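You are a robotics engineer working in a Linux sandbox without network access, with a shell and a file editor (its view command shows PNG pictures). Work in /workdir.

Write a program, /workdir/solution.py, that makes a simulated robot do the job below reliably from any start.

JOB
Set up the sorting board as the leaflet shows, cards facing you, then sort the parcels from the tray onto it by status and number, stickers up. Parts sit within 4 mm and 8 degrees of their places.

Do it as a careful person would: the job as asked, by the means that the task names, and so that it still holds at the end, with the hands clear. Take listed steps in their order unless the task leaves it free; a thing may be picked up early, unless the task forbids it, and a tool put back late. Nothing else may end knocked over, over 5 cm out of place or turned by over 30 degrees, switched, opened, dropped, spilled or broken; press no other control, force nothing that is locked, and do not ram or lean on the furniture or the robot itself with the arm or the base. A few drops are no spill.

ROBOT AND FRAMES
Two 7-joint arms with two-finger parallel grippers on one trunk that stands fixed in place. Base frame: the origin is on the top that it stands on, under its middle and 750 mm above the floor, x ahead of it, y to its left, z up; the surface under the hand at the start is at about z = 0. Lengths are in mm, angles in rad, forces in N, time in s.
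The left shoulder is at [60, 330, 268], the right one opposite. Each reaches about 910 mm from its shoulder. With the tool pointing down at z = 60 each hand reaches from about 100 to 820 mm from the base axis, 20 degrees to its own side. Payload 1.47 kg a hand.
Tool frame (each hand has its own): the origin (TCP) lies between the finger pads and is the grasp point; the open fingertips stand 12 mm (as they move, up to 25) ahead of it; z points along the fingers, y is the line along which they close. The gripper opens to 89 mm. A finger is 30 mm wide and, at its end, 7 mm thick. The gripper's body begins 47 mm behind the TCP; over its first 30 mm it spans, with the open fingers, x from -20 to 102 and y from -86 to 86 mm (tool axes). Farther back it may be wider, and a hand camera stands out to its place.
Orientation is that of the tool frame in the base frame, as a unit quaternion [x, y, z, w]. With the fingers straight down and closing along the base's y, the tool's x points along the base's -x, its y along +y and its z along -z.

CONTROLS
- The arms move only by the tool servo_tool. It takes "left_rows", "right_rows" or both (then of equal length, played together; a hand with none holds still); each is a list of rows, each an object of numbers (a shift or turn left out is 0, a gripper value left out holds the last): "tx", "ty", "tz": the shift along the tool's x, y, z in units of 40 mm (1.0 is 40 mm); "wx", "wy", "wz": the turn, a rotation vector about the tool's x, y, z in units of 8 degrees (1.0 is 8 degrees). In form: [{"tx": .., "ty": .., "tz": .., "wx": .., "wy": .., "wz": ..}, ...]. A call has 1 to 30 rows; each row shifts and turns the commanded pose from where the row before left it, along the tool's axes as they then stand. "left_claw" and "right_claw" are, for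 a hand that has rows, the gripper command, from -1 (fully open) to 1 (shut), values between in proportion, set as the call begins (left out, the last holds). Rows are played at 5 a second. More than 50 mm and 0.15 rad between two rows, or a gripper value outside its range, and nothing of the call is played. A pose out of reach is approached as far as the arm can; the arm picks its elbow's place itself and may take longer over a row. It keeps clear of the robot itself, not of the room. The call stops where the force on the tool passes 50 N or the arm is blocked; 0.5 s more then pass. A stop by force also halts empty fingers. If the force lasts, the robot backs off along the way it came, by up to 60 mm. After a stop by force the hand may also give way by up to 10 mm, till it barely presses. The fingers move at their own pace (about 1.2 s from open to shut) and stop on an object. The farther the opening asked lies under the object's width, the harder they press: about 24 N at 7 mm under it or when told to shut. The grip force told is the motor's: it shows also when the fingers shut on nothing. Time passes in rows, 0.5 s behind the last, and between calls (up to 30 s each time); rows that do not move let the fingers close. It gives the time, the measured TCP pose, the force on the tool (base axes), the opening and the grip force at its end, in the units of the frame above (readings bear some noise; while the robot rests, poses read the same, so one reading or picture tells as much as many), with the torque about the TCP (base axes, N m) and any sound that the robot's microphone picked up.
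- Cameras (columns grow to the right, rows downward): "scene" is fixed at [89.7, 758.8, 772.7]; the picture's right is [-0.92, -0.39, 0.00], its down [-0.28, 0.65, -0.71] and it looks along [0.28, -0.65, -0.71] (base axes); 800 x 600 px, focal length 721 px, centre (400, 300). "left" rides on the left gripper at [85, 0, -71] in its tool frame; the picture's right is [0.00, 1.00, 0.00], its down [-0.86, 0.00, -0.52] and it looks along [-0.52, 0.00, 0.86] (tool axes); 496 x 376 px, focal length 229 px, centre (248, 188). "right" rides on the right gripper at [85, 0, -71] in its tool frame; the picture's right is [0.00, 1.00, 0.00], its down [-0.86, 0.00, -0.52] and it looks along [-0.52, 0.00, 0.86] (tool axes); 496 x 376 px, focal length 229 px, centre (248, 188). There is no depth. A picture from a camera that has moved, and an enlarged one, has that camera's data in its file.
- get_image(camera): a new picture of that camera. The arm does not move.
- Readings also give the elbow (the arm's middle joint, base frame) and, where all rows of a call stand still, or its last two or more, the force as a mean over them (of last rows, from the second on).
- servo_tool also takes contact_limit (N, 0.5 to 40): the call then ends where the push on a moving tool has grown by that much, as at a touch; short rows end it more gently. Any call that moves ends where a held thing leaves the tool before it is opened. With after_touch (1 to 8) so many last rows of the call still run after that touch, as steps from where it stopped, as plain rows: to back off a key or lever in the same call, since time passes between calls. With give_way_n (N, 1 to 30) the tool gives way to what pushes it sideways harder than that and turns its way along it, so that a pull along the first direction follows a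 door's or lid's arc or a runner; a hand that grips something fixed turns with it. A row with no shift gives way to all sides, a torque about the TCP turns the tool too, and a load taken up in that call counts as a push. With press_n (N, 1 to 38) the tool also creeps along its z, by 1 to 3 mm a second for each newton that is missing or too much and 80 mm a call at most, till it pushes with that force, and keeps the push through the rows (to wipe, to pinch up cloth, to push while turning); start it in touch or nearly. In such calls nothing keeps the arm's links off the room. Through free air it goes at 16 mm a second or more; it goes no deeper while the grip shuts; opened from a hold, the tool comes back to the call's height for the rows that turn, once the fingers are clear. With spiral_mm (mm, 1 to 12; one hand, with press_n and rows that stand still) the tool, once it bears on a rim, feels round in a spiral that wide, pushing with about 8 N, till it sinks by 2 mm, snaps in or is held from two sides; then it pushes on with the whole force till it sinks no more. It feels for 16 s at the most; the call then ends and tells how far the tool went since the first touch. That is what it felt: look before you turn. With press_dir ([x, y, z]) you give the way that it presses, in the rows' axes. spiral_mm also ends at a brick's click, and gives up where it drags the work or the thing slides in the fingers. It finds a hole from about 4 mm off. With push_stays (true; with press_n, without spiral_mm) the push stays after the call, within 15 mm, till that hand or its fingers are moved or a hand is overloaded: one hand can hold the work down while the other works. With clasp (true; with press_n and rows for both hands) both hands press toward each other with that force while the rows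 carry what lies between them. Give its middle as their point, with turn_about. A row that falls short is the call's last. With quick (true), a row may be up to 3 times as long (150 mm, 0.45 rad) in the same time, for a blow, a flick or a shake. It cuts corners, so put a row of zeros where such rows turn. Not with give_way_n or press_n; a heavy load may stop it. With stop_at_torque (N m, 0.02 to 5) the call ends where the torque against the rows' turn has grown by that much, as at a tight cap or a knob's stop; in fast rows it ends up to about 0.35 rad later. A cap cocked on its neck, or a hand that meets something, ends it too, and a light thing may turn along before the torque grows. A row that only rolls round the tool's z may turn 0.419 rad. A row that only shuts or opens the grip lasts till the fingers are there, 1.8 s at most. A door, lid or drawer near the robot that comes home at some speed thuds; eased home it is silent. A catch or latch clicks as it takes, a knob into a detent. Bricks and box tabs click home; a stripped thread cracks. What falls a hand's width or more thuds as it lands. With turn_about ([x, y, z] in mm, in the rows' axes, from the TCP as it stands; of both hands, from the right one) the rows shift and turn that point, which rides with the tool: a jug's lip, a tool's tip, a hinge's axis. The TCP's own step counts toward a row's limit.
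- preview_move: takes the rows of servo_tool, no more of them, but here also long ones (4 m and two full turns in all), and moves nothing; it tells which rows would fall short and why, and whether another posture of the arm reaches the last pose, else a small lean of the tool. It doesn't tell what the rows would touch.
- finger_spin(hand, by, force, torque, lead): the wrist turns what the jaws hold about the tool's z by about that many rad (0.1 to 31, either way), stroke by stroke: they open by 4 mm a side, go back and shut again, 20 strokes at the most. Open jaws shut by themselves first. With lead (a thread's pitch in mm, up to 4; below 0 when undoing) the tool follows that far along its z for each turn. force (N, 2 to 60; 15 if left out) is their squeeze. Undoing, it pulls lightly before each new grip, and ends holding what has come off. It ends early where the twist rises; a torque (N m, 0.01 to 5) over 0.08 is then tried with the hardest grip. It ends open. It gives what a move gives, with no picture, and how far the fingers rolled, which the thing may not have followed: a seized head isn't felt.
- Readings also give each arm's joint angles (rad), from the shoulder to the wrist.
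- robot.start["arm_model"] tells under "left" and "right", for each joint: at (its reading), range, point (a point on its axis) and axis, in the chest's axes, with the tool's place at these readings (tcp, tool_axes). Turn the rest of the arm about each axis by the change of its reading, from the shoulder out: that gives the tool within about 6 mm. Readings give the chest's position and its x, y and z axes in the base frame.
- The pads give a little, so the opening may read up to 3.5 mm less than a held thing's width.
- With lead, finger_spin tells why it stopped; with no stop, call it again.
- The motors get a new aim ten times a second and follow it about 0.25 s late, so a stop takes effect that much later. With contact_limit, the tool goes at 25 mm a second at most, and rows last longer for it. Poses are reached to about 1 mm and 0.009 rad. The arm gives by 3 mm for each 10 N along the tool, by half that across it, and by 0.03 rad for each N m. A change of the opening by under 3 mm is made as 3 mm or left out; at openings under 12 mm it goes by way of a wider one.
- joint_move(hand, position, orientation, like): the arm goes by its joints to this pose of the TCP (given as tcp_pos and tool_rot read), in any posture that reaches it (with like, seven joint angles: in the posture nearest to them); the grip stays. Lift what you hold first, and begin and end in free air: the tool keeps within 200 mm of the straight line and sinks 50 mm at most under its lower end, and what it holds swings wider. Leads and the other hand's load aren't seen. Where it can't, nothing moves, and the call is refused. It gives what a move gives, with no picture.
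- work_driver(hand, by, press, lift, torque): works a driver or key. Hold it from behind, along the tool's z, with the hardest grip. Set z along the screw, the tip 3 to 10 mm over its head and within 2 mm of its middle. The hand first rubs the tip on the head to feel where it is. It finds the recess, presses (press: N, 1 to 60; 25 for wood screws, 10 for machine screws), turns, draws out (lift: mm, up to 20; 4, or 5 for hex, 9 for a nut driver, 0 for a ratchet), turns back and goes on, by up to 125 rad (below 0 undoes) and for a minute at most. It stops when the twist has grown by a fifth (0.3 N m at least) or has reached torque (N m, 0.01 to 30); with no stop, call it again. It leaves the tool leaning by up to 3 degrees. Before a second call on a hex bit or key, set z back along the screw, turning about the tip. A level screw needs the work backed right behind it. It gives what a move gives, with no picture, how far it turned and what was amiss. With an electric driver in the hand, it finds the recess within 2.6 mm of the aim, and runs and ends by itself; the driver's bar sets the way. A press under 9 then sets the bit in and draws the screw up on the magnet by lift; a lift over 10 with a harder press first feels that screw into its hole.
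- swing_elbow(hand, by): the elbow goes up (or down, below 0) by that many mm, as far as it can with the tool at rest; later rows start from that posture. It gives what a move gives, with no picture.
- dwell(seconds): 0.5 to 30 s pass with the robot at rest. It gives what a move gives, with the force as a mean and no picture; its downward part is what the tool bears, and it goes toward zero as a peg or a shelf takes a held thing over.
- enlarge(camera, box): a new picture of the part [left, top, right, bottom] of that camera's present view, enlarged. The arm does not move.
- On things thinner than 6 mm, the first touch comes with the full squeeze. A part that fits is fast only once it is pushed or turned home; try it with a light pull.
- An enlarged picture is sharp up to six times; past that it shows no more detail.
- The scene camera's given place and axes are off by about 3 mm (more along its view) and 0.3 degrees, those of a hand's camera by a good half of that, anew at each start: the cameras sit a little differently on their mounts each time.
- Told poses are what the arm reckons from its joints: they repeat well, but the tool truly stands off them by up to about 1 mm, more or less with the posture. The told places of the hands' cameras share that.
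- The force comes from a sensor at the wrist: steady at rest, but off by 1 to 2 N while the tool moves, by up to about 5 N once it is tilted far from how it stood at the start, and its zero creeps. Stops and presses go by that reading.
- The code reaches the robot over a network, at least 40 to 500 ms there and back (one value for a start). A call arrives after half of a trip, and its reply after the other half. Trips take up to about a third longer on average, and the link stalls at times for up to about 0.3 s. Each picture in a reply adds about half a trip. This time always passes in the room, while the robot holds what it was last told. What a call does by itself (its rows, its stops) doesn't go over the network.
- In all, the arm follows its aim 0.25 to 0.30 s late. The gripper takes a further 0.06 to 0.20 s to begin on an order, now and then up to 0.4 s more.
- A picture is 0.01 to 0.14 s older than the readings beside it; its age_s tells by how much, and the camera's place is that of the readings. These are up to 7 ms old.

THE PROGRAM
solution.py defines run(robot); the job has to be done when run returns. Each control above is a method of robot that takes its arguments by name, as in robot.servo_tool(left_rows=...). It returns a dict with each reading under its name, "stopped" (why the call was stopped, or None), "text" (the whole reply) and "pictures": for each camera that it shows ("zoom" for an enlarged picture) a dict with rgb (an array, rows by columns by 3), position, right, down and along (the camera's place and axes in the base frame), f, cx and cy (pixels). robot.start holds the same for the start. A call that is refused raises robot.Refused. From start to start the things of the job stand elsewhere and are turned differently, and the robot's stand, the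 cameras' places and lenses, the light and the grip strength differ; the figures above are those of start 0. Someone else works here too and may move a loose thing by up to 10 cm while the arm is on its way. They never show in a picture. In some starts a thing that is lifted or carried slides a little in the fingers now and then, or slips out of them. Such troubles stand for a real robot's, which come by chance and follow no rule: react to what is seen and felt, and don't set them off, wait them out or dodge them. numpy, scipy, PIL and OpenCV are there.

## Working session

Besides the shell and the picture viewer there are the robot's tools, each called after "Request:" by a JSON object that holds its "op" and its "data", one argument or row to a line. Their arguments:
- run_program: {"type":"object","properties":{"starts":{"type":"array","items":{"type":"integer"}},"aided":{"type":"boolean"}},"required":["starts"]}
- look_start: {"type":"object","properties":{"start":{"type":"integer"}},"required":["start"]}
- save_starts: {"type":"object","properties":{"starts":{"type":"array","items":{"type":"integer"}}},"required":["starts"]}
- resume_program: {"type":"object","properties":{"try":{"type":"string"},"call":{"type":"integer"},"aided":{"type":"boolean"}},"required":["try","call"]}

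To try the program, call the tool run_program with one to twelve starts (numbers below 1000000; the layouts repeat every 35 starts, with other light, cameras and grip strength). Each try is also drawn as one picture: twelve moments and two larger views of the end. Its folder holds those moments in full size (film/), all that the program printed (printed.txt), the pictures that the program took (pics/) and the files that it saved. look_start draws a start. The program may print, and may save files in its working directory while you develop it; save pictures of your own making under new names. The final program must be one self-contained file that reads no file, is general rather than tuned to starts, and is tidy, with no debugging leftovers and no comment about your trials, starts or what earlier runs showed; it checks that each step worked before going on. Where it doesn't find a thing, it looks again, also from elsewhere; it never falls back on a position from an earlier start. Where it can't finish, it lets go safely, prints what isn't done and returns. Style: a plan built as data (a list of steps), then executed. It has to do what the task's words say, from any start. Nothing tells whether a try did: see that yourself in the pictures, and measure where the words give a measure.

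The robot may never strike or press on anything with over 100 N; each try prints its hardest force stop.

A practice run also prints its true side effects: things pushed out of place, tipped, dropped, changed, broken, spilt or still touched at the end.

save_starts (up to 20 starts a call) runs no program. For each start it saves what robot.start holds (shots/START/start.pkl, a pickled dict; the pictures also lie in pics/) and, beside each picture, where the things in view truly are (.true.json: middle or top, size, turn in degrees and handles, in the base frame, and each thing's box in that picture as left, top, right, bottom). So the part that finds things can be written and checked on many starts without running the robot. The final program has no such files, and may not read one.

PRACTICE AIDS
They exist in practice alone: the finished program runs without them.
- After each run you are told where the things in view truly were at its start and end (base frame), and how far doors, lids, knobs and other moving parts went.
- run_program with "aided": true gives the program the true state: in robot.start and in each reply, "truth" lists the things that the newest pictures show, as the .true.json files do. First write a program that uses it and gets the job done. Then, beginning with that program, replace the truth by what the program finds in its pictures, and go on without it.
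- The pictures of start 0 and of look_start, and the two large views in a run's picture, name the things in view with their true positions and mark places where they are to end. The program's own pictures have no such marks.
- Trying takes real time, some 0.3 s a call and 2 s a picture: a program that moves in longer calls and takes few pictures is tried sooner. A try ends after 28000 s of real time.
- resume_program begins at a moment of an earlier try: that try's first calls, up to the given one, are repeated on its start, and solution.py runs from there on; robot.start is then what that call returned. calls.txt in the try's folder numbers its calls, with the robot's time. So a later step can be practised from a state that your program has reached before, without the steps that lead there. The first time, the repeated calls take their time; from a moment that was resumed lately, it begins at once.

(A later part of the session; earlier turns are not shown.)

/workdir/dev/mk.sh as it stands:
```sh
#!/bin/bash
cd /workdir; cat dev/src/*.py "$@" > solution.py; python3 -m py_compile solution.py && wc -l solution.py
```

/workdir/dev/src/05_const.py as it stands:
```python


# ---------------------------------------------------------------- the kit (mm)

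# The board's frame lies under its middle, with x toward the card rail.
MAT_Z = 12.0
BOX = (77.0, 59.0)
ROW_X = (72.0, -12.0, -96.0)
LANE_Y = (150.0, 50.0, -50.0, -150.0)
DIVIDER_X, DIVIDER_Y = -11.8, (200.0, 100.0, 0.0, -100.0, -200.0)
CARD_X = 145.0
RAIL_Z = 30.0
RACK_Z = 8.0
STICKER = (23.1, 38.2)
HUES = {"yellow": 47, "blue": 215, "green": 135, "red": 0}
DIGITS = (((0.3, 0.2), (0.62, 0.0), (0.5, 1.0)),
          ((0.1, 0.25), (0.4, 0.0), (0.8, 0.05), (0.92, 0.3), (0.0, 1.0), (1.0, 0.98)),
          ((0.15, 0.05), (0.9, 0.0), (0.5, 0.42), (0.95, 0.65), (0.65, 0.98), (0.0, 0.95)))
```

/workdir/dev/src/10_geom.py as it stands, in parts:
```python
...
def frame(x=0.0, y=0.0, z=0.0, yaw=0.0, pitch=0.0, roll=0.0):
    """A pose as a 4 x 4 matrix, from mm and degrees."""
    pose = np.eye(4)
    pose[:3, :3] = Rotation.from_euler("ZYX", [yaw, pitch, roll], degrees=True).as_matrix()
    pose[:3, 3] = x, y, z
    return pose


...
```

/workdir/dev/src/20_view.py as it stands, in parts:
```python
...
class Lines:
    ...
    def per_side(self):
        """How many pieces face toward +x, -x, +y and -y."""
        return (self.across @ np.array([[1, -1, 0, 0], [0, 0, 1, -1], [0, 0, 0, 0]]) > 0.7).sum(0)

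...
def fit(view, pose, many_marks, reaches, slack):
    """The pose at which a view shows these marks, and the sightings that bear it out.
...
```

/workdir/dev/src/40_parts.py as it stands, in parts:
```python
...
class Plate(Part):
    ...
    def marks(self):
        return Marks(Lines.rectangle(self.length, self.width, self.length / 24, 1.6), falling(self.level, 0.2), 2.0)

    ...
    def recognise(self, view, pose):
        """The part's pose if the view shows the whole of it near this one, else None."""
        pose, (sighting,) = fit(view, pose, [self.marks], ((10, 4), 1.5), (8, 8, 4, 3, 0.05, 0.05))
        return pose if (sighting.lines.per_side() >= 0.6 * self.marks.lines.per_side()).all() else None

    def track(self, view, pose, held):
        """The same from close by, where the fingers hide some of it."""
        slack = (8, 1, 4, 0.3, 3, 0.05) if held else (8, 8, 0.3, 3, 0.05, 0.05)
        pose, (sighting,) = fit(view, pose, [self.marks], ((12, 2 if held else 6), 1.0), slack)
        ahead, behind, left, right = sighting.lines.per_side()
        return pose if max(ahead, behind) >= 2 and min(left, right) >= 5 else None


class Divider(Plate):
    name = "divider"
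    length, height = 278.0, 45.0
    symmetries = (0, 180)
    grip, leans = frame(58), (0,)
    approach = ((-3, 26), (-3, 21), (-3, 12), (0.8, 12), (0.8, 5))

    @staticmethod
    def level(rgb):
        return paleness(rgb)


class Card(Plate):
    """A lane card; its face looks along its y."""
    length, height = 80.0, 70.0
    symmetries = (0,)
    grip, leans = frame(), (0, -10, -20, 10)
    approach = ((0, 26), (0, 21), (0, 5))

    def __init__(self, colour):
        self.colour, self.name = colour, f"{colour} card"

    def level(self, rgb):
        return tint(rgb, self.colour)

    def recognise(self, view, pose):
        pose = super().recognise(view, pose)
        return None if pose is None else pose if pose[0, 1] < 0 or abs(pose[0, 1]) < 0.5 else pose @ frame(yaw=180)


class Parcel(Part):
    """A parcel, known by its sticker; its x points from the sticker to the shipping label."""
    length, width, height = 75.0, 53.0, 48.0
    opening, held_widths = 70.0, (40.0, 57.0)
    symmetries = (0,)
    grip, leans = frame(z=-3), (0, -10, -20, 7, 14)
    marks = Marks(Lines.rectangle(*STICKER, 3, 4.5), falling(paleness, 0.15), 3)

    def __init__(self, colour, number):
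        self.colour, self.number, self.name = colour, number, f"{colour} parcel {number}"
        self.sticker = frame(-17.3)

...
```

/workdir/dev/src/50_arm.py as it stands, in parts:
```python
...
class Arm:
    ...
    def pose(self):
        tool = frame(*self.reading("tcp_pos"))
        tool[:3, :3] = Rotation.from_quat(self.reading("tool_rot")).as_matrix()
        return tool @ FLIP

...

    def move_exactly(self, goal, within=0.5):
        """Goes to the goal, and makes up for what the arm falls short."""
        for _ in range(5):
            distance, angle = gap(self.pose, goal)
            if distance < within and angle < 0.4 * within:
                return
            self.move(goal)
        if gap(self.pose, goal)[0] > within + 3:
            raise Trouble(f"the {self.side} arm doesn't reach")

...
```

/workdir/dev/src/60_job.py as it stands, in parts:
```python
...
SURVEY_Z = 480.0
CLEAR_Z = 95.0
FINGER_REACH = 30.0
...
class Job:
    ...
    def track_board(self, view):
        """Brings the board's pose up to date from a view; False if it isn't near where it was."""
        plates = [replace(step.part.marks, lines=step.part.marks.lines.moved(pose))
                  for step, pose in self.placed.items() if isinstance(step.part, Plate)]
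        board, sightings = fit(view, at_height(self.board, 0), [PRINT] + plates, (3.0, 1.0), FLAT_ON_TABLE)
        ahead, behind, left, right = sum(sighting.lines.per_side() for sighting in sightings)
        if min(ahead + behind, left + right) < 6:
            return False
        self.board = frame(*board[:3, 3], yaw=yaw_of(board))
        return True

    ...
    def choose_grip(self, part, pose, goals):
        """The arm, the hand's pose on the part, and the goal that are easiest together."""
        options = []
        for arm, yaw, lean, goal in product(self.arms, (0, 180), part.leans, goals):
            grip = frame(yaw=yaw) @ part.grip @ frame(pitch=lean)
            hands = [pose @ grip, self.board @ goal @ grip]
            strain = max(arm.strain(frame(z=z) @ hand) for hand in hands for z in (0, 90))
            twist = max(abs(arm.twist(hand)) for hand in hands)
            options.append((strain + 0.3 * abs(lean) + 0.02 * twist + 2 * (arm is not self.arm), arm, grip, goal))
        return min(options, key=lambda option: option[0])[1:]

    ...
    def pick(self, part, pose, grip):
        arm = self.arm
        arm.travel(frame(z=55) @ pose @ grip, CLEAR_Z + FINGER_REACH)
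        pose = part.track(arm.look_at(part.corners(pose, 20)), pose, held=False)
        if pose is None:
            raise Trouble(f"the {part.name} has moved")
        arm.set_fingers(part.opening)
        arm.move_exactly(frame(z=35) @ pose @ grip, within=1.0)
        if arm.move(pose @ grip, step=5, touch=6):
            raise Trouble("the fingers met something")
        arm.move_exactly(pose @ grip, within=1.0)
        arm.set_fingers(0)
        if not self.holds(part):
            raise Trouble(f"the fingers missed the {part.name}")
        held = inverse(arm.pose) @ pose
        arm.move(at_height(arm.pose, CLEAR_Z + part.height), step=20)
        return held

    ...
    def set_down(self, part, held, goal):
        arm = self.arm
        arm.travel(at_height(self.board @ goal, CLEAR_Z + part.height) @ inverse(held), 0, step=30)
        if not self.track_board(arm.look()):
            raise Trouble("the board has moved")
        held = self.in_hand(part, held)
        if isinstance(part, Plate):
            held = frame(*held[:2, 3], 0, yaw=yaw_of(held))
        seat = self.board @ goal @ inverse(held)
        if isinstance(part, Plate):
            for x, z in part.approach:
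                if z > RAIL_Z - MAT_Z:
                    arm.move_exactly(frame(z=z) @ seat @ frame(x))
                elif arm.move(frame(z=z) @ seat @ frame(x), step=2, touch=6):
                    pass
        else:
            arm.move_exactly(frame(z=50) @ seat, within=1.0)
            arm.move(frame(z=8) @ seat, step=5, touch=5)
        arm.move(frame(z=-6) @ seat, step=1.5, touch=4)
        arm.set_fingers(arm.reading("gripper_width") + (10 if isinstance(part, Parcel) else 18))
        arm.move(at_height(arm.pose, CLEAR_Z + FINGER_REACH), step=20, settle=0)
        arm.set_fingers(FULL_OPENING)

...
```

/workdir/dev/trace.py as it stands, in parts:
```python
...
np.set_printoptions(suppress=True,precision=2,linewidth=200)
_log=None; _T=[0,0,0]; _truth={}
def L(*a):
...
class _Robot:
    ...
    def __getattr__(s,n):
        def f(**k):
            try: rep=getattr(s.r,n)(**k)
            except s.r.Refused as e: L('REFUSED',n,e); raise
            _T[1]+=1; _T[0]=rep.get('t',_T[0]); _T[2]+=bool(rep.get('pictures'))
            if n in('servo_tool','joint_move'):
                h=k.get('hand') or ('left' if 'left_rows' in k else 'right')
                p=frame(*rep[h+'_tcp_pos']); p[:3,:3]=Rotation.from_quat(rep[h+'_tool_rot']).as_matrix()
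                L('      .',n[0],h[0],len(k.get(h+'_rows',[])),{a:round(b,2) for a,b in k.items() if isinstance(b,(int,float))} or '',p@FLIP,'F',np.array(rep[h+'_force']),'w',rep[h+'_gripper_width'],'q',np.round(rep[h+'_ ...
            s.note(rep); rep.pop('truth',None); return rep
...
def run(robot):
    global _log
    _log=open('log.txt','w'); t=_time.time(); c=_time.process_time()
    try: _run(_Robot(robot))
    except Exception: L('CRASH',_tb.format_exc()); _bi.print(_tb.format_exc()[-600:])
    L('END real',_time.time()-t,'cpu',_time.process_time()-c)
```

View /workdir/dev/a.png

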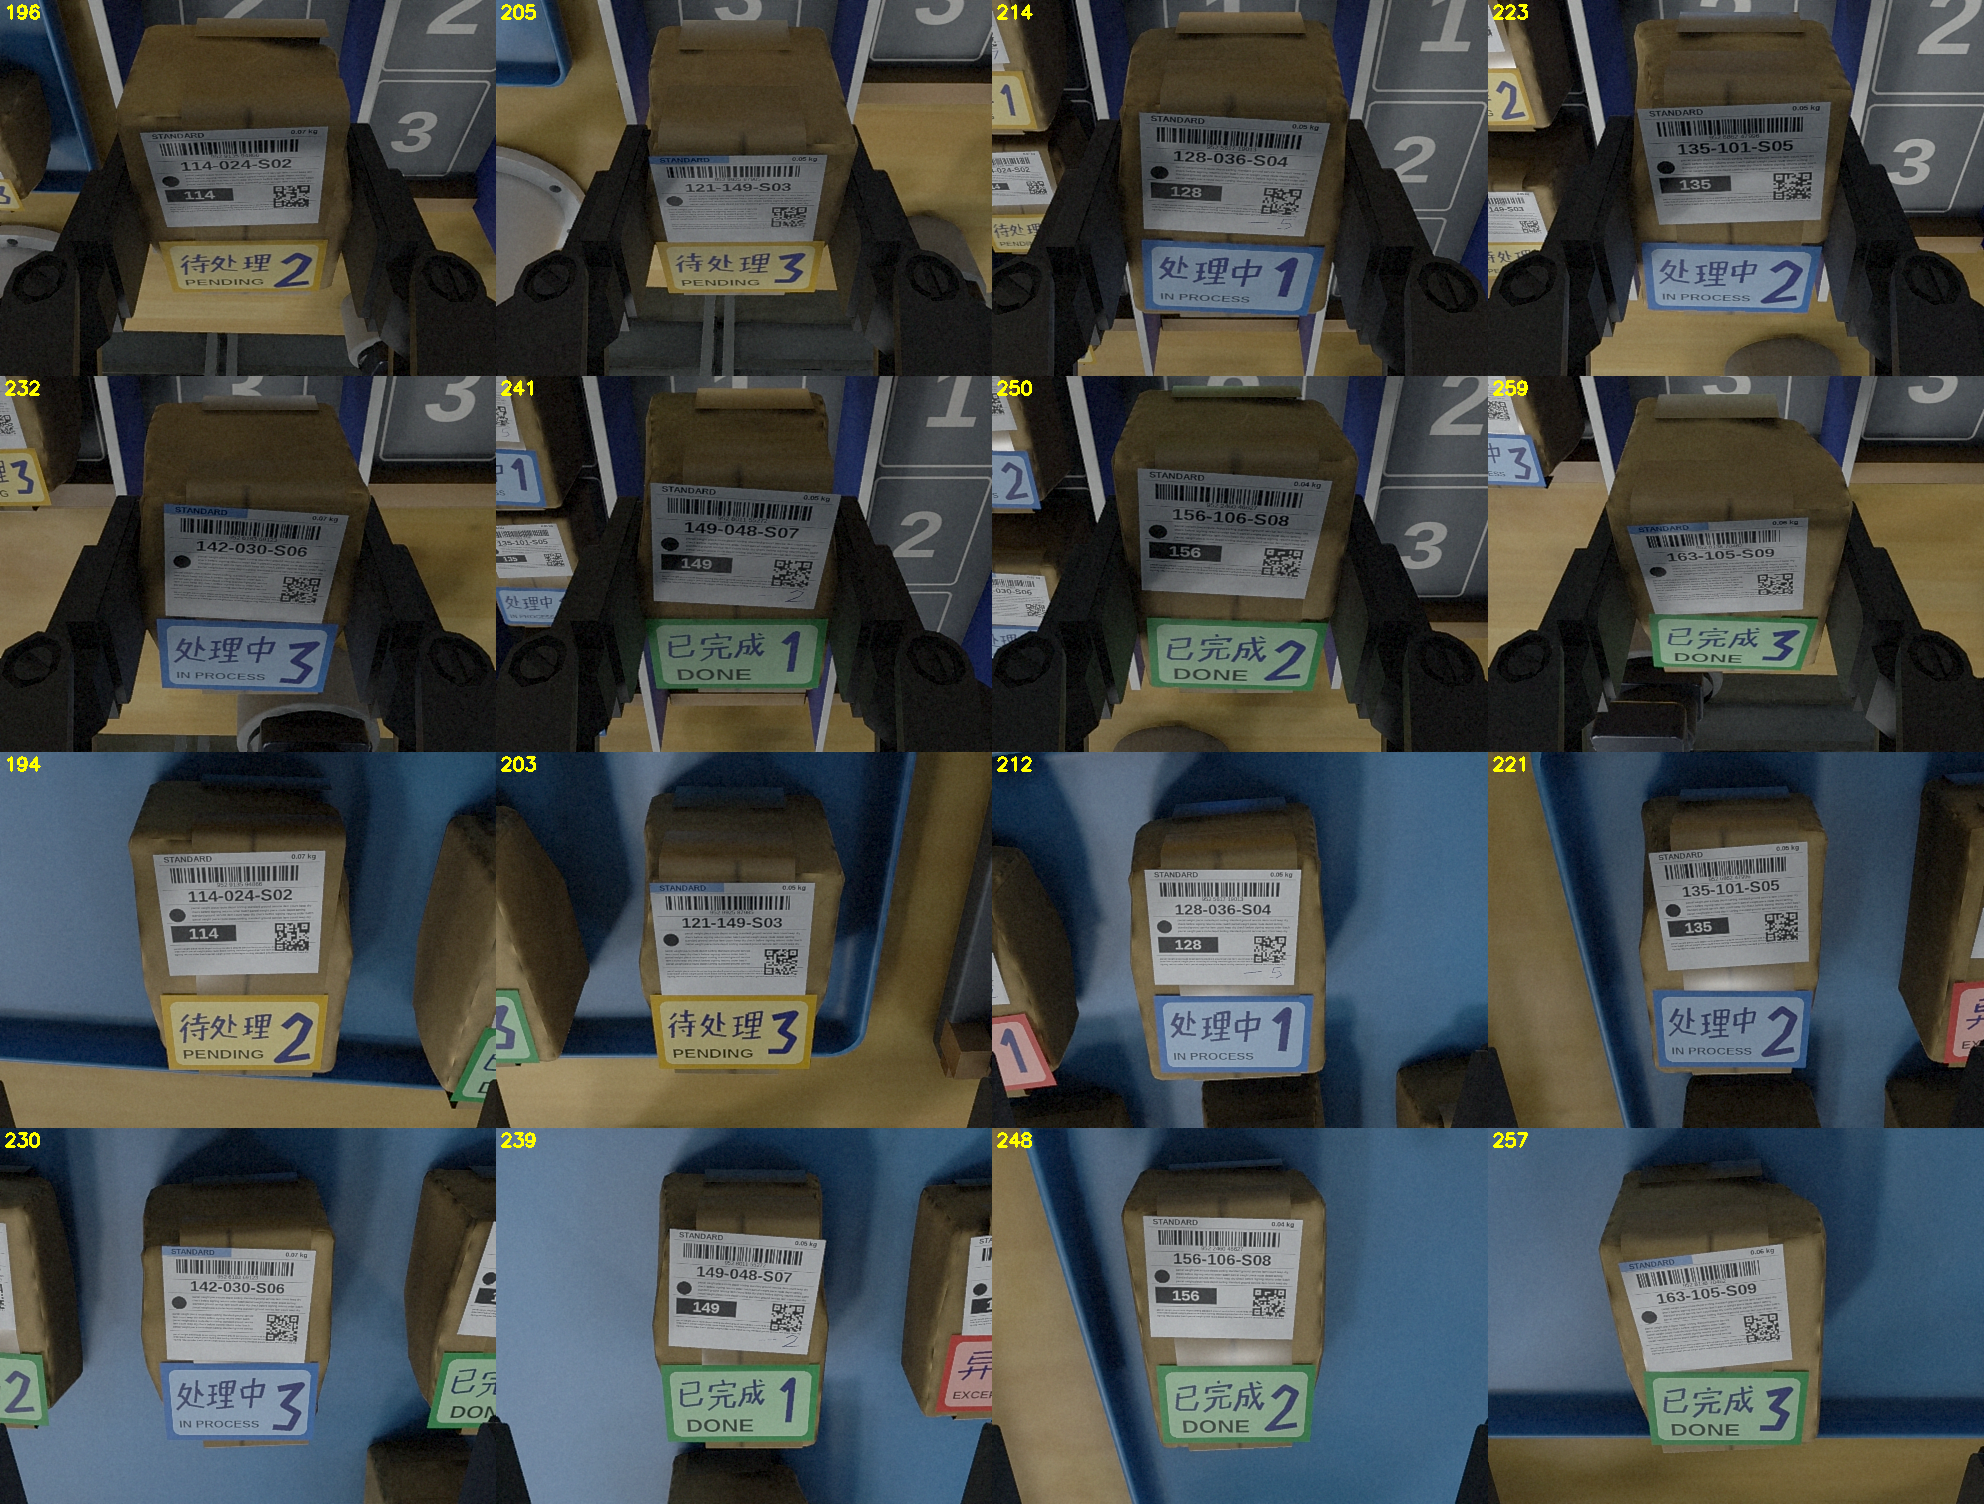

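```bash
cd /workdir && python3 - <<'E'
def sub(f,*pairs):
    p='/workdir/dev/src/'+f; s=open(p).read()
    for a,b in zip(pairs[::2],pairs[1::2]):
        assert a in s,(f,a); s=s.replace(a,b)
    open(p,'w').write(s)
open('/workdir/dev/ed.py','w').write('''def sub(f,*pairs):
    p='/workdir/dev/src/'+f; s=open(p).read()
    for a,b in zip(pairs[::2],pairs[1::2]):
        assert a in s,(f,a); s=s.replace(a,b)
    open(p,'w').write(s)
''')
sub('05_const.py','MAT_Z = 12.0','MAT_Z = 14.3','RAIL_Z = 30.0','RAIL_Z = 32.0')
sub('40_parts.py','''        return pose if (sighting.lines.per_side() >= 0.6 * self.marks.lines.per_side()).all() else None
''','''        whole = (sighting.lines.per_side() >= 0.6 * self.marks.lines.per_side()).all()
        return pose if whole and -8 < pose[2, 3] - self.height < RAIL_Z else None
''','''        slack = (8, 1, 4, 0.3, 3, 0.05) if held else (8, 8, 0.3, 3, 0.05, 0.05)
        pose, (sighting,) = fit(view, pose, [self.marks], ((12, 2 if held else 6), 1.0), slack)
''','''        slack = (8, 1, 0.01, 0.3, 0.01, 0.01) if held else (8, 8, 0.05, 3, 0.02, 0.02)
        pose, (sighting,) = fit(view, pose, [self.marks], ((12, 2 if held else 6), 1.0), slack)
''','opening, held_widths = 70.0','opening, held_widths = 66.0','((-3, 26), (-3, 21), (-3, 12), (0.8, 12), (0.8, 5))','((-3, 22), (-3, 12), (0.5, 12))','((0, 26), (0, 21), (0, 5))','((0, 22), (0, 8))')
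sub('50_arm.py','def move_exactly(self, goal, within=0.5)','def move_exactly(self, goal, within=0.8)','for _ in range(5):','for _ in range(3):','angle < 0.4 * within','angle < 0.7 * within')
sub('60_job.py','CLEAR_Z = 95.0','CLEAR_Z = 105.0','if min(ahead + behind, left + right) < 6:','if min(ahead + behind, left + right) < 15:',
'grip = frame(yaw=yaw) @ part.grip','grip = frame(z=max(0, 43 - pose[2, 3]), yaw=yaw) @ part.grip',
'''        arm.move_exactly(pose @ grip, within=1.0)
''','',"arm.move_exactly(frame(z=35) @ pose @ grip, within=1.0)","arm.move_exactly(frame(z=32) @ pose @ grip, within=1.8)","arm.move_exactly(frame(z=50) @ seat, within=1.0)","arm.move_exactly(frame(z=50) @ seat, within=1.8)")
p='/workdir/dev/trace.py'; s=open(p).read()
s=s.replace("            try: rep=","            t0=_time.time(); s0=_T[0]\n            try: rep=").replace("            if n in('servo","            a=_R.setdefault(n,[0,0,0]); a[0]+=1; a[1]+=round(_time.time()-t0,2); a[2]+=_T[0]-s0\n            if n in('servo").replace("_truth={}","_truth={}; _R={}").replace("'cpu',_time.process_time()-c)","'cpu',_time.process_time()-c,_time.strftime('%H:%M:%S',_time.gmtime(t)),{k:np.round(v) for k,v in _R.items()})")
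s=s.replace("if not l.startswith(('left_','right_','t:','chest'))]","if not l.startswith(('left_','right_','t:','chest')) and 'joints allow' not in l]").replace("rep['text'].split","rep['text'].replace('the force on the tool changed by as much as was asked','TOUCH').split")
open(p,'w').write(s)
E
grep -B1 "track_board" runs/011_start8/log.txt | grep fit | tail -8 | cut -c1-220; grep -m2 "stopped in row" runs/011_start8/log.txt | cut -c200-; dev/mk.sh dev/trace.py
```

```text
[918s c718 p240]    fit <346.6 7.0 0.0 2.0 0.0 0.0> -> (<347.3 6.5 3.0 2.0 -0.1 -0.2>, ([10 10  7 22], [0 0 0 0], [0 0 1 0], [ 3  0 13 15], [ 1  0  8 10], [ 0  0 17 14], [12 10  0  0]))
[932s c729 p243]    fit <347.3 6.5 0.0 2.0 0.0 0.0> -> (<346.4 7.0 3.9 2.0 0.2 0.1>, ([29 21 35 58], [0 0 0 0], [ 3  3 16 19], [ 3  3 24 24], [ 3  3 24 24], [ 3  0 14 15], [1 5 2 3]))
[956s c745 p249]    fit <346.4 7.0 0.0 2.0 0.0 0.0> -> (<348.1 6.5 4.1 2.0 0.0 0.1>, ([16 15  8 21], [0 0 0 0], [0 0 6 5], [ 0  1 14 14], [ 0  3 15 12], [ 0  3 15 14], [0 0 0 0]))
[969s c755 p252]    fit <348.1 6.5 0.0 2.0 0.0 0.0> -> (<346.9 6.9 3.6 2.0 0.1 0.0>, ([33 23 39 61], [0 0 0 0], [ 3  0 20 22], [ 3  3 24 24], [ 3  3 24 24], [ 3  0 22 21], [1 3 2 3]))
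[993s c772 p258]    fit <346.9 6.9 0.0 2.0 0.0 0.0> -> (<348.3 6.8 4.4 2.0 0.0 0.2>, ([12 10  6 17], [0 0 0 0], [0 3 7 8], [ 0  0 11 10], [ 0  0 10  7], [0 3 8 8], [0 0 0 0]))
[1006s c782 p261]    fit <348.3 6.8 0.0 2.0 0.0 0.0> -> (<346.9 6.9 3.8 2.0 0.1 0.0>, ([21 28 29 54], [0 0 0 0], [ 0  3 23 23], [ 0  3 23 23], [ 0  3 23 22], [ 0  3 22 22], [0 0 0 0]))
[1031s c798 p267]    fit <346.9 6.9 0.0 2.0 0.0 0.0> -> (<346.2 7.1 -0.0 2.8 0.4 0.4>, ([3 2 1 2], [0 0 0 0], [0 0 1 0], [0 0 2 7], [0 0 1 0], [0 0 2 2], [0 3 0 0]))
[1041s c808 p270]    fit <346.2 7.1 0.0 2.8 0.0 0.0> -> (<345.5 6.8 1.1 2.8 1.6 -0.5>, ([1 4 2 3], [0 0 0 0], [0 0 0 0], [0 0 3 3], [0 0 3 1], [0 0 2 3], [1 2 0 0]))
 -4.538] stopped in row 6 (right hand): the force on the tool changed by as much as was asked; the commanded pose now lies on the row's line, as far along as the tool got
6, -4.538] stopped in row 7 (right hand): the force on the tool changed by as much as was asked; the commanded pose now lies on the row's line, as far along as the tool got
908 solution.py
```

Request:
{"op": "run_program", "data": {
  "starts": [0,3,6,14,25,29],
  "aided": true
}}

```text
start 0: the program ran to its end; ended at 1055 s after 630 calls; force stops 0; side effects: none; picture: runs/012_start0/film.png
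truly, at the start (base frame, mm): sorting board middle [324.0, -96.0, 16.0], turned -91.0 degrees; short divider middle [330.0, -378.0, 31.0], turned -88.0 degrees; short divider middle [332.0, -412.0, 31.0], turned -88.0 degrees; short divider middle [333.0, -446.0, 31.0], turned -88.0 degrees; short divider middle [335.0, -480.0, 31.0], turned -88.0 degrees; short divider middle [336.0, -514.0, 31.0], turned -88.0 degrees; lane card middle [540.0, -481.0, 43.0], turned -88.0 degrees; lane card middle [498.0, -395.0, 43.0], turned -88.0 degrees; lane card middle [536.0, -393.0, 43.0], turned -88.0 degrees; lane card middle [502.0, -483.0, 43.0], turned -88.0 degrees; small parcel middle [461.0, 193.0, 25.0], turned -91.0 degrees; small parcel middle [249.0, 349.0, 22.0], turned -86.0 degrees; small parcel middle [249.0, 193.0, 28.0], turned -91.0 degrees; small parcel middle [461.0, 271.0, 25.0], turned -94.0 degrees; small parcel middle [461.0, 427.0, 21.0], turned -93.0 degrees; small parcel middle [355.0, 349.0, 27.0], turned -88.0 degrees
truly, at the end (base frame, mm): sorting board middle [324.0, -96.0, 16.0], turned -91.0 degrees; short divider middle [316.0, 104.0, 37.0], turned -92.0 degrees; short divider middle [315.0, 4.0, 37.0], turned -92.0 degrees; short divider middle [312.0, -96.0, 37.0], turned -91.0 degrees; short divider middle [309.0, -196.0, 37.0], turned -91.0 degrees; short divider middle [307.0, -296.0, 37.0], turned -91.0 degrees; lane card middle [473.0, 51.0, 49.0], turned -91.0 degrees; lane card middle [471.0, -49.0, 49.0], turned -91.0 degrees; lane card middle [468.0, -148.0, 49.0], turned -91.0 degrees; lane card middle [465.0, -255.0, 57.0], turned -92.0 degrees; small parcel middle [401.0, 51.0, 35.0], turned -91.0 degrees; small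 parcel middle [319.0, 54.0, 32.0], turned -93.0 degrees; small parcel middle [231.0, 55.0, 38.0], turned -92.0 degrees; small parcel middle [398.0, -48.0, 35.0], turned -90.0 degrees; small parcel middle [317.0, -47.0, 31.0], turned -91.0 degrees; small parcel middle [229.0, -45.0, 37.0], turned -90.0 degrees

start 3: the program ran to its end; ended at 1003 s after 664 calls; force stops 0; side effects: none; picture: runs/012_start3/film.png
truly, at the start (base frame, mm): sorting board middle [317.0, 1.0, 16.0], turned -89.0 degrees; short divider middle [337.0, -264.0, 31.0], turned -88.0 degrees; short divider middle [339.0, -298.0, 31.0], turned -88.0 degrees; short divider middle [340.0, -332.0, 31.0], turned -88.0 degrees; short divider middle [342.0, -365.0, 31.0], turned -88.0 degrees; short divider middle [343.0, -399.0, 31.0], turned -88.0 degrees; lane card middle [547.0, -367.0, 43.0], turned -88.0 degrees; lane card middle [505.0, -281.0, 43.0], turned -88.0 degrees; lane card middle [543.0, -279.0, 43.0], turned -88.0 degrees; lane card middle [509.0, -368.0, 43.0], turned -88.0 degrees; small parcel middle [461.0, 293.0, 25.0], turned -91.0 degrees; small parcel middle [249.0, 449.0, 22.0], turned -86.0 degrees; small parcel middle [249.0, 293.0, 28.0], turned -91.0 degrees; small parcel middle [461.0, 371.0, 25.0], turned -94.0 degrees; small parcel middle [461.0, 527.0, 21.0], turned -93.0 degrees; small parcel middle [355.0, 449.0, 27.0], turned -88.0 degrees
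truly, at the end (base frame, mm): sorting board middle [317.0, 1.0, 16.0], turned -89.0 degrees; short divider middle [300.0, 201.0, 37.0], turned -89.0 degrees; short divider middle [302.0, 102.0, 37.0], turned -89.0 degrees; short divider middle [305.0, 1.0, 37.0], turned -89.0 degrees; short divider middle [306.0, -99.0, 37.0], turned -89.0 degrees; short divider middle [308.0, -198.0, 37.0], turned -89.0 degrees; lane card middle [459.0, 156.0, 49.0], turned -89.0 degrees; lane card middle [461.0, 56.0, 49.0], turned -89.0 degrees; lane card middle [463.0, -53.0, 54.0], turned -166.0 degrees; lane card middle [465.0, -144.0, 49.0], turned -89.0 degrees; small parcel middle [387.0, 152.0, 35.0], turned -88.0 degrees; small parcel middle [305.0, 150.0, 32.0], turned -89.0 degrees; small parcel middle [217.0, 149.0, 38.0], turned -89.0 degrees; small parcel middle [389.0, 52.0, 35.0], turned -89.0 degrees; small parcel middle [308.0, 50.0, 31.0], turned -89.0 degrees; small parcel middle [220.0, 48.0, 37.0], turned -89.0 degrees

start 6: the program ran to its end; ended at 50 s after 30 calls; force stops 0; side effects: none; picture: runs/012_start6/film.png
truly, at the start (base frame, mm): sorting board middle [310.0, 28.0, 16.0], turned 1.0 degrees; short divider middle [329.0, -276.0, 31.0], turned -85.0 degrees; short divider middle [332.0, -310.0, 31.0], turned -85.0 degrees; short divider middle [334.0, -344.0, 31.0], turned -85.0 degrees; short divider middle [337.0, -377.0, 31.0], turned -85.0 degrees; short divider middle [340.0, -411.0, 31.0], turned -85.0 degrees; lane card middle [542.0, -371.0, 43.0], turned -85.0 degrees; lane card middle [497.0, -287.0, 43.0], turned -85.0 degrees; lane card middle [535.0, -284.0, 43.0], turned -85.0 degrees;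 lane card middle [504.0, -374.0, 43.0], turned -85.0 degrees; small parcel middle [461.0, 293.0, 25.0], turned -91.0 degrees; small parcel middle [249.0, 449.0, 22.0], turned -86.0 degrees; small parcel middle [249.0, 293.0, 28.0], turned -91.0 degrees; small parcel middle [656.0, 406.0, 21.0], turned -22.0 degrees; small parcel middle [461.0, 527.0, 21.0], turned -93.0 degrees; small parcel middle [355.0, 449.0, 27.0], turned -88.0 degrees
truly, at the end (base frame, mm): sorting board middle [310.0, 28.0, 16.0], turned 1.0 degrees; short divider middle [329.0, -276.0, 31.0], turned -85.0 degrees; short divider middle [332.0, -310.0, 31.0], turned -85.0 degrees; short divider middle [334.0, -344.0, 31.0], turned -85.0 degrees; short divider middle [337.0, -377.0, 31.0], turned -85.0 degrees; short divider middle [340.0, -411.0, 31.0], turned -85.0 degrees; lane card middle [542.0, -371.0, 43.0], turned -85.0 degrees; lane card middle [497.0, -287.0, 43.0], turned -85.0 degrees; lane card middle [535.0, -284.0, 43.0], turned -85.0 degrees; lane card middle [504.0, -374.0, 43.0], turned -85.0 degrees; small parcel middle [461.0, 293.0, 25.0], turned -91.0 degrees; small parcel middle [249.0, 449.0, 22.0], turned -86.0 degrees; small parcel middle [249.0, 293.0, 28.0], turned -91.0 degrees; small parcel middle [656.0, 406.0, 21.0], turned -22.0 degrees; small parcel middle [461.0, 527.0, 21.0], turned -93.0 degrees; small parcel middle [355.0, 449.0, 27.0], turned -88.0 degrees
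e(make_plan())
    ~~~~~~~~~~~~~~~~~~^^^^^^^^^^^^^
  File "solution.py", line 828, in execute
    self.prepare()
    ~~~~~~~~~~~~^^
  File "solution.py", line 707, in prepare
    self.calibrate(arm)
    ~~~~~~~~~~~~~~^^^^^
  File "solution.py", line 699, in calibrate
    arm.mount = arm.mount @ camera_mount(views, self.board)
                            ~~~~~~~~~~~~^^^^^^^^^^^^^^^^^^^
  File "solution.py", line 890, in g
    r=f(*a,**k)
  File "solution.py", line 357, in camera_mount
    raise Trouble("the views of the board don't agree")
<run_path>.Trouble: the views of the board don't agree

start 14: the program ran to its end; ended at 87 s after 55 calls; force stops 0; side effects: none; picture: runs/012_start14/film.png
truly, at the start (base frame, mm): sorting board middle [326.0, -186.0, 16.0], turned -91.0 degrees; short divider middle [282.0, -456.0, 31.0], turned -91.0 degrees; short divider middle [281.0, -490.0, 31.0], turned -91.0 degrees; short divider middle [281.0, -524.0, 31.0], turned -91.0 degrees; short divider middle [280.0, -558.0, 31.0], turned -91.0 degrees; short divider middle [280.0, -592.0, 31.0], turned -91.0 degrees; lane card middle [485.0, -570.0, 43.0], turned -91.0 degrees; lane card middle [448.0, -482.0, 43.0], turned -91.0 degrees; lane card middle [486.0, -482.0, 43.0], turned -91.0 degrees; lane card middle [447.0, -570.0, 43.0], turned -91.0 degrees; small parcel middle [461.0, 93.0, 25.0], turned -91.0 degrees; small parcel middle [249.0, 249.0, 22.0], turned -86.0 degrees; small parcel middle [249.0, 93.0, 28.0], turned -91.0 degrees; small parcel middle [564.0, 221.0, 21.0], turned -151.0 degrees; small parcel middle [461.0, 327.0, 21.0], turned -93.0 degrees; small parcel middle [355.0, 249.0, 27.0], turned -88.0 degrees
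truly, at the end (base frame, mm): sorting board middle [326.0, -186.0, 16.0], turned -91.0 degrees; short divider middle [282.0, -456.0, 31.0], turned -91.0 degrees; short divider middle [281.0, -490.0, 31.0], turned -91.0 degrees; short divider middle [281.0, -524.0, 31.0], turned -91.0 degrees; short divider middle [280.0, -558.0, 31.0], turned -91.0 degrees; short divider middle [280.0, -592.0, 31.0], turned -91.0 degrees; lane card middle [485.0, -570.0, 43.0], turned -91.0 degrees; lane card middle [448.0, -482.0, 43.0], turned -91.0 degrees; lane card middle [486.0, -482.0, 43.0], turned -91.0 degrees; lane card middle [447.0, -570.0, 43.0], turned -91.0 degrees; small parcel middle [461.0, 93.0, 25.0], turned -91.0 degrees; small parcel middle [249.0, 249.0, 22.0], turned -86.0 degrees; small parcel middle [249.0, 93.0, 28.0], turned -91.0 degrees; small parcel middle [564.0, 221.0, 21.0], turned -151.0 degrees; small parcel middle [461.0, 327.0, 21.0], turned -93.0 degrees; small parcel middle [355.0, 249.0, 27.0], turned -88.0 degrees
e(make_plan())
    ~~~~~~~~~~~~~~~~~~^^^^^^^^^^^^^
  File "solution.py", line 828, in execute
    self.prepare()
    ~~~~~~~~~~~~^^
  File "solution.py", line 707, in prepare
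    self.calibrate(arm)
    ~~~~~~~~~~~~~~^^^^^
  File "solution.py", line 699, in calibrate
    arm.mount = arm.mount @ camera_mount(views, self.board)
                            ~~~~~~~~~~~~^^^^^^^^^^^^^^^^^^^
  File "solution.py", line 890, in g
    r=f(*a,**k)
  File "solution.py", line 357, in camera_mount
    raise Trouble("the views of the board don't agree")
<run_path>.Trouble: the views of the board don't agree

start 25: the program ran to its end; ended at 1241 s after 1096 calls; force stops 0; side effects: none; picture: runs/012_start25/film.png
truly, at the start (base frame, mm): sorting board middle [327.0, 7.0, 16.0], turned -90.0 degrees; short divider middle [350.0, -257.0, 31.0], turned -93.0 degrees; short divider middle [348.0, -291.0, 31.0], turned -93.0 degrees; short divider middle [347.0, -325.0, 31.0], turned -93.0 degrees; short divider middle [345.0, -359.0, 31.0], turned -93.0 degrees; short divider middle [343.0, -393.0, 31.0], turned -93.0 degrees; lane card middle [549.0, -380.0, 43.0], turned -93.0 degrees; lane card middle [516.0, -290.0, 43.0], turned -93.0 degrees; lane card middle [554.0, -292.0, 43.0], turned -93.0 degrees; lane card middle [511.0, -378.0, 43.0], turned -93.0 degrees; small parcel middle [461.0, 293.0, 25.0], turned -91.0 degrees; small parcel middle [249.0, 449.0, 22.0], turned -86.0 degrees; small parcel middle [249.0, 293.0, 28.0], turned -91.0 degrees; small parcel middle [559.0, 417.0, 21.0], turned -167.0 degrees; small parcel middle [461.0, 527.0, 21.0], turned -93.0 degrees; small parcel middle [355.0, 449.0, 27.0], turned -88.0 degrees
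truly, at the end (base frame, mm): sorting board middle [327.0, 7.0, 16.0], turned -90.0 degrees; short divider middle [321.0, 185.0, 32.0], turned 0.0 degrees; short divider middle [312.0, -93.0, 37.0], turned -90.0 degrees; short divider middle [319.0, 66.0, 33.0], turned 4.0 degrees; short divider middle [314.0, 106.0, 37.0], turned -90.0 degrees; short divider middle [314.0, 7.0, 37.0], turned -91.0 degrees; lane card middle [473.0, 157.0, 49.0], turned -91.0 degrees; lane card middle [472.0, 58.0, 49.0], turned -90.0 degrees; lane card middle [472.0, -30.0, 59.0], turned -90.0 degrees; lane card middle [471.0, -143.0, 49.0], turned -91.0 degrees; small parcel middle [400.0, 133.0, 39.0], turned -168.0 degrees; small parcel middle [320.0, 129.0, 41.0], turned -168.0 degrees; small parcel middle [232.0, 142.0, 48.0], turned -91.0 degrees; small parcel middle [400.0, 56.0, 57.0], turned -90.0 degrees; small parcel middle [318.0, 57.0, 52.0], turned -90.0 degrees; small parcel middle [229.0, 56.0, 57.0], turned -91.0 degrees

start 29: the program ran to its end; ended at 945 s after 706 calls; force stops 0; side effects: none; picture: runs/012_start29/film.png
truly, at the start (base frame, mm): sorting board middle [298.0, 4.0, 16.0], turned -87.0 degrees; short divider middle [297.0, -268.0, 31.0], turned -91.0 degrees; short divider middle [297.0, -302.0, 31.0], turned -91.0 degrees; short divider middle [296.0, -336.0, 31.0], turned -91.0 degrees; short divider middle [296.0, -370.0, 31.0], turned -91.0 degrees; short divider middle [295.0, -404.0, 31.0], turned -91.0 degrees; lane card middle [501.0, -383.0, 43.0], turned -91.0 degrees; lane card middle [464.0, -295.0, 43.0], turned -91.0 degrees; lane card middle [502.0, -295.0, 43.0], turned -91.0 degrees;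 lane card middle [463.0, -383.0, 43.0], turned -91.0 degrees; small parcel middle [411.0, 293.0, 25.0], turned -91.0 degrees; small parcel middle [199.0, 449.0, 22.0], turned -86.0 degrees; small parcel middle [199.0, 293.0, 28.0], turned -91.0 degrees; small parcel middle [411.0, 371.0, 25.0], turned -94.0 degrees; small parcel middle [411.0, 527.0, 21.0], turned -93.0 degrees; small parcel middle [305.0, 449.0, 27.0], turned -88.0 degrees
truly, at the end (base frame, mm): sorting board middle [298.0, 4.0, 16.0], turned -87.0 degrees; short divider middle [273.0, 202.0, 37.0], turned -87.0 degrees; short divider middle [279.0, 103.0, 37.0], turned -86.0 degrees; short divider middle [286.0, 3.0, 37.0], turned -87.0 degrees; short divider middle [291.0, -97.0, 37.0], turned -87.0 degrees; short divider middle [298.0, -196.0, 37.0], turned -87.0 degrees; lane card middle [434.0, 172.0, 58.0], turned -86.0 degrees; lane card middle [440.0, 64.0, 49.0], turned -87.0 degrees; lane card middle [446.0, -45.0, 54.0], turned -162.0 degrees; lane card middle [451.0, -137.0, 49.0], turned -86.0 degrees; small parcel middle [362.0, 157.0, 35.0], turned -87.0 degrees; small parcel middle [280.0, 152.0, 32.0], turned -87.0 degrees; small parcel middle [193.0, 149.0, 38.0], turned -87.0 degrees; small parcel middle [367.0, 57.0, 35.0], turned -87.0 degrees; small parcel middle [287.0, 53.0, 31.0], turned -87.0 degrees; small parcel middle [198.0, 47.0, 37.0], turned -87.0 degrees
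```

```bash
cd /workdir; for s in 0 3 6 14 25 29; do echo == $s; grep -E "PRINT|END" runs/012_start$s/log.txt | sed 's/array//g' | cut -c1-230; done
```

```text
== 0
[508s c303 p110] PRINT red card: it doesn't sit in its place
[1055s c630 p231] END real 1652.89 cpu 36.42 02:22:29 {'servo_tool': ([ 392., 1264., 1034.]), 'joint_move': ([ 7., 29., 21.]), 'enlarge': ([198., 273.,   0.]), 'get_image': ([33., 50.,  0.])}
== 3
[449s c301 p115] PRINT green card: it doesn't sit in its place
[512s c347 p137] PRINT green card: it doesn't sit in its place
[1002s c664 p248] END real 1703.91 cpu 38.19 02:21:58 {'servo_tool': ([ 407., 1324.,  981.]), 'joint_move': ([ 9., 30., 21.]), 'enlarge': ([215., 261.,   0.]), 'get_image': ([33., 47.,  0.])}
== 6
[50s c30 p10] END real 85.75 cpu 5.16 02:21:59 {'servo_tool': ([18., 59., 48.]), 'joint_move': ([2., 4., 2.]), 'enlarge': ([4., 4., 0.]), 'get_image': ([ 6., 10.,  0.])}
== 14
[87s c55 p16] END real 150.06 cpu 6.21 02:21:59 {'servo_tool': ([ 34., 107.,  81.]), 'joint_move': ([ 5., 11.,  6.]), 'enlarge': ([4., 4., 0.]), 'get_image': ([12., 18.,  0.])}
== 25
[91s c65 p21] PRINT divider 1: the board has moved
[114s c81 p26] PRINT divider 1: the board has moved
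[137s c97 p31] PRINT divider 2: the board has moved
[322s c267 p114] PRINT divider 5: no divider is to be seen
[455s c384 p165] PRINT green card: it doesn't sit in its place
[503s c429 p187] PRINT green card: it doesn't sit in its place
[581s c500 p216] PRINT yellow parcel 1: it doesn't sit in its place
[631s c555 p250] PRINT yellow parcel 1: no yellow parcel 1 is to be seen
[654s c573 p255] PRINT yellow parcel 2: the board has moved
[703s c628 p289] PRINT yellow parcel 2: no yellow parcel 2 is to be seen
[725s c646 p294] PRINT yellow parcel 3: the board has moved
[776s c701 p328] PRINT yellow parcel 3: no yellow parcel 3 is to be seen
[810s c730 p337] PRINT blue parcel 1: it doesn't sit in its place
[850s c769 p354] PRINT blue parcel 1: it doesn't sit in its place
[883s c796 p363] PRINT blue parcel 2: it doesn't sit in its place
[907s c820 p375] PRINT blue parcel 2: the fingers met something
[945s c851 p384] PRINT blue parcel 3: it doesn't sit in its place
[995s c899 p407] PRINT blue parcel 3: it doesn't sit in its place
[1028s c926 p416] PRINT green parcel 1: it doesn't sit in its place
[1065s c962 p434] PRINT green parcel 1: the fingers met something
[1192s c1054 p466] PRINT red parcel 2: the board has moved
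[1230s c1091 p485] PRINT red parcel 2: the board has moved
[1241s c1096 p485] END real 2199.92 cpu 84.08 02:22:00 {'servo_tool': ([ 594., 1666., 1215.]), 'joint_move': ([17., 37., 26.]), 'enlarge': ([448., 370.,   0.]), 'get_image': ([37., 42.,  0.])}
== 29
[292s c212 p70] PRINT yellow card: it doesn't sit in its place
[437s c328 p124] PRINT green card: it doesn't sit in its place
[491s c373 p145] PRINT green card: it doesn't sit in its place
[945s c706 p261] END real 1585.26 cpu 37.85 02:22:27 {'servo_tool': ([ 434., 1251.,  924.]), 'joint_move': ([11., 29., 21.]), 'enlarge': ([227., 225.,   0.]), 'get_image': ([34., 43.,  0.])}
```

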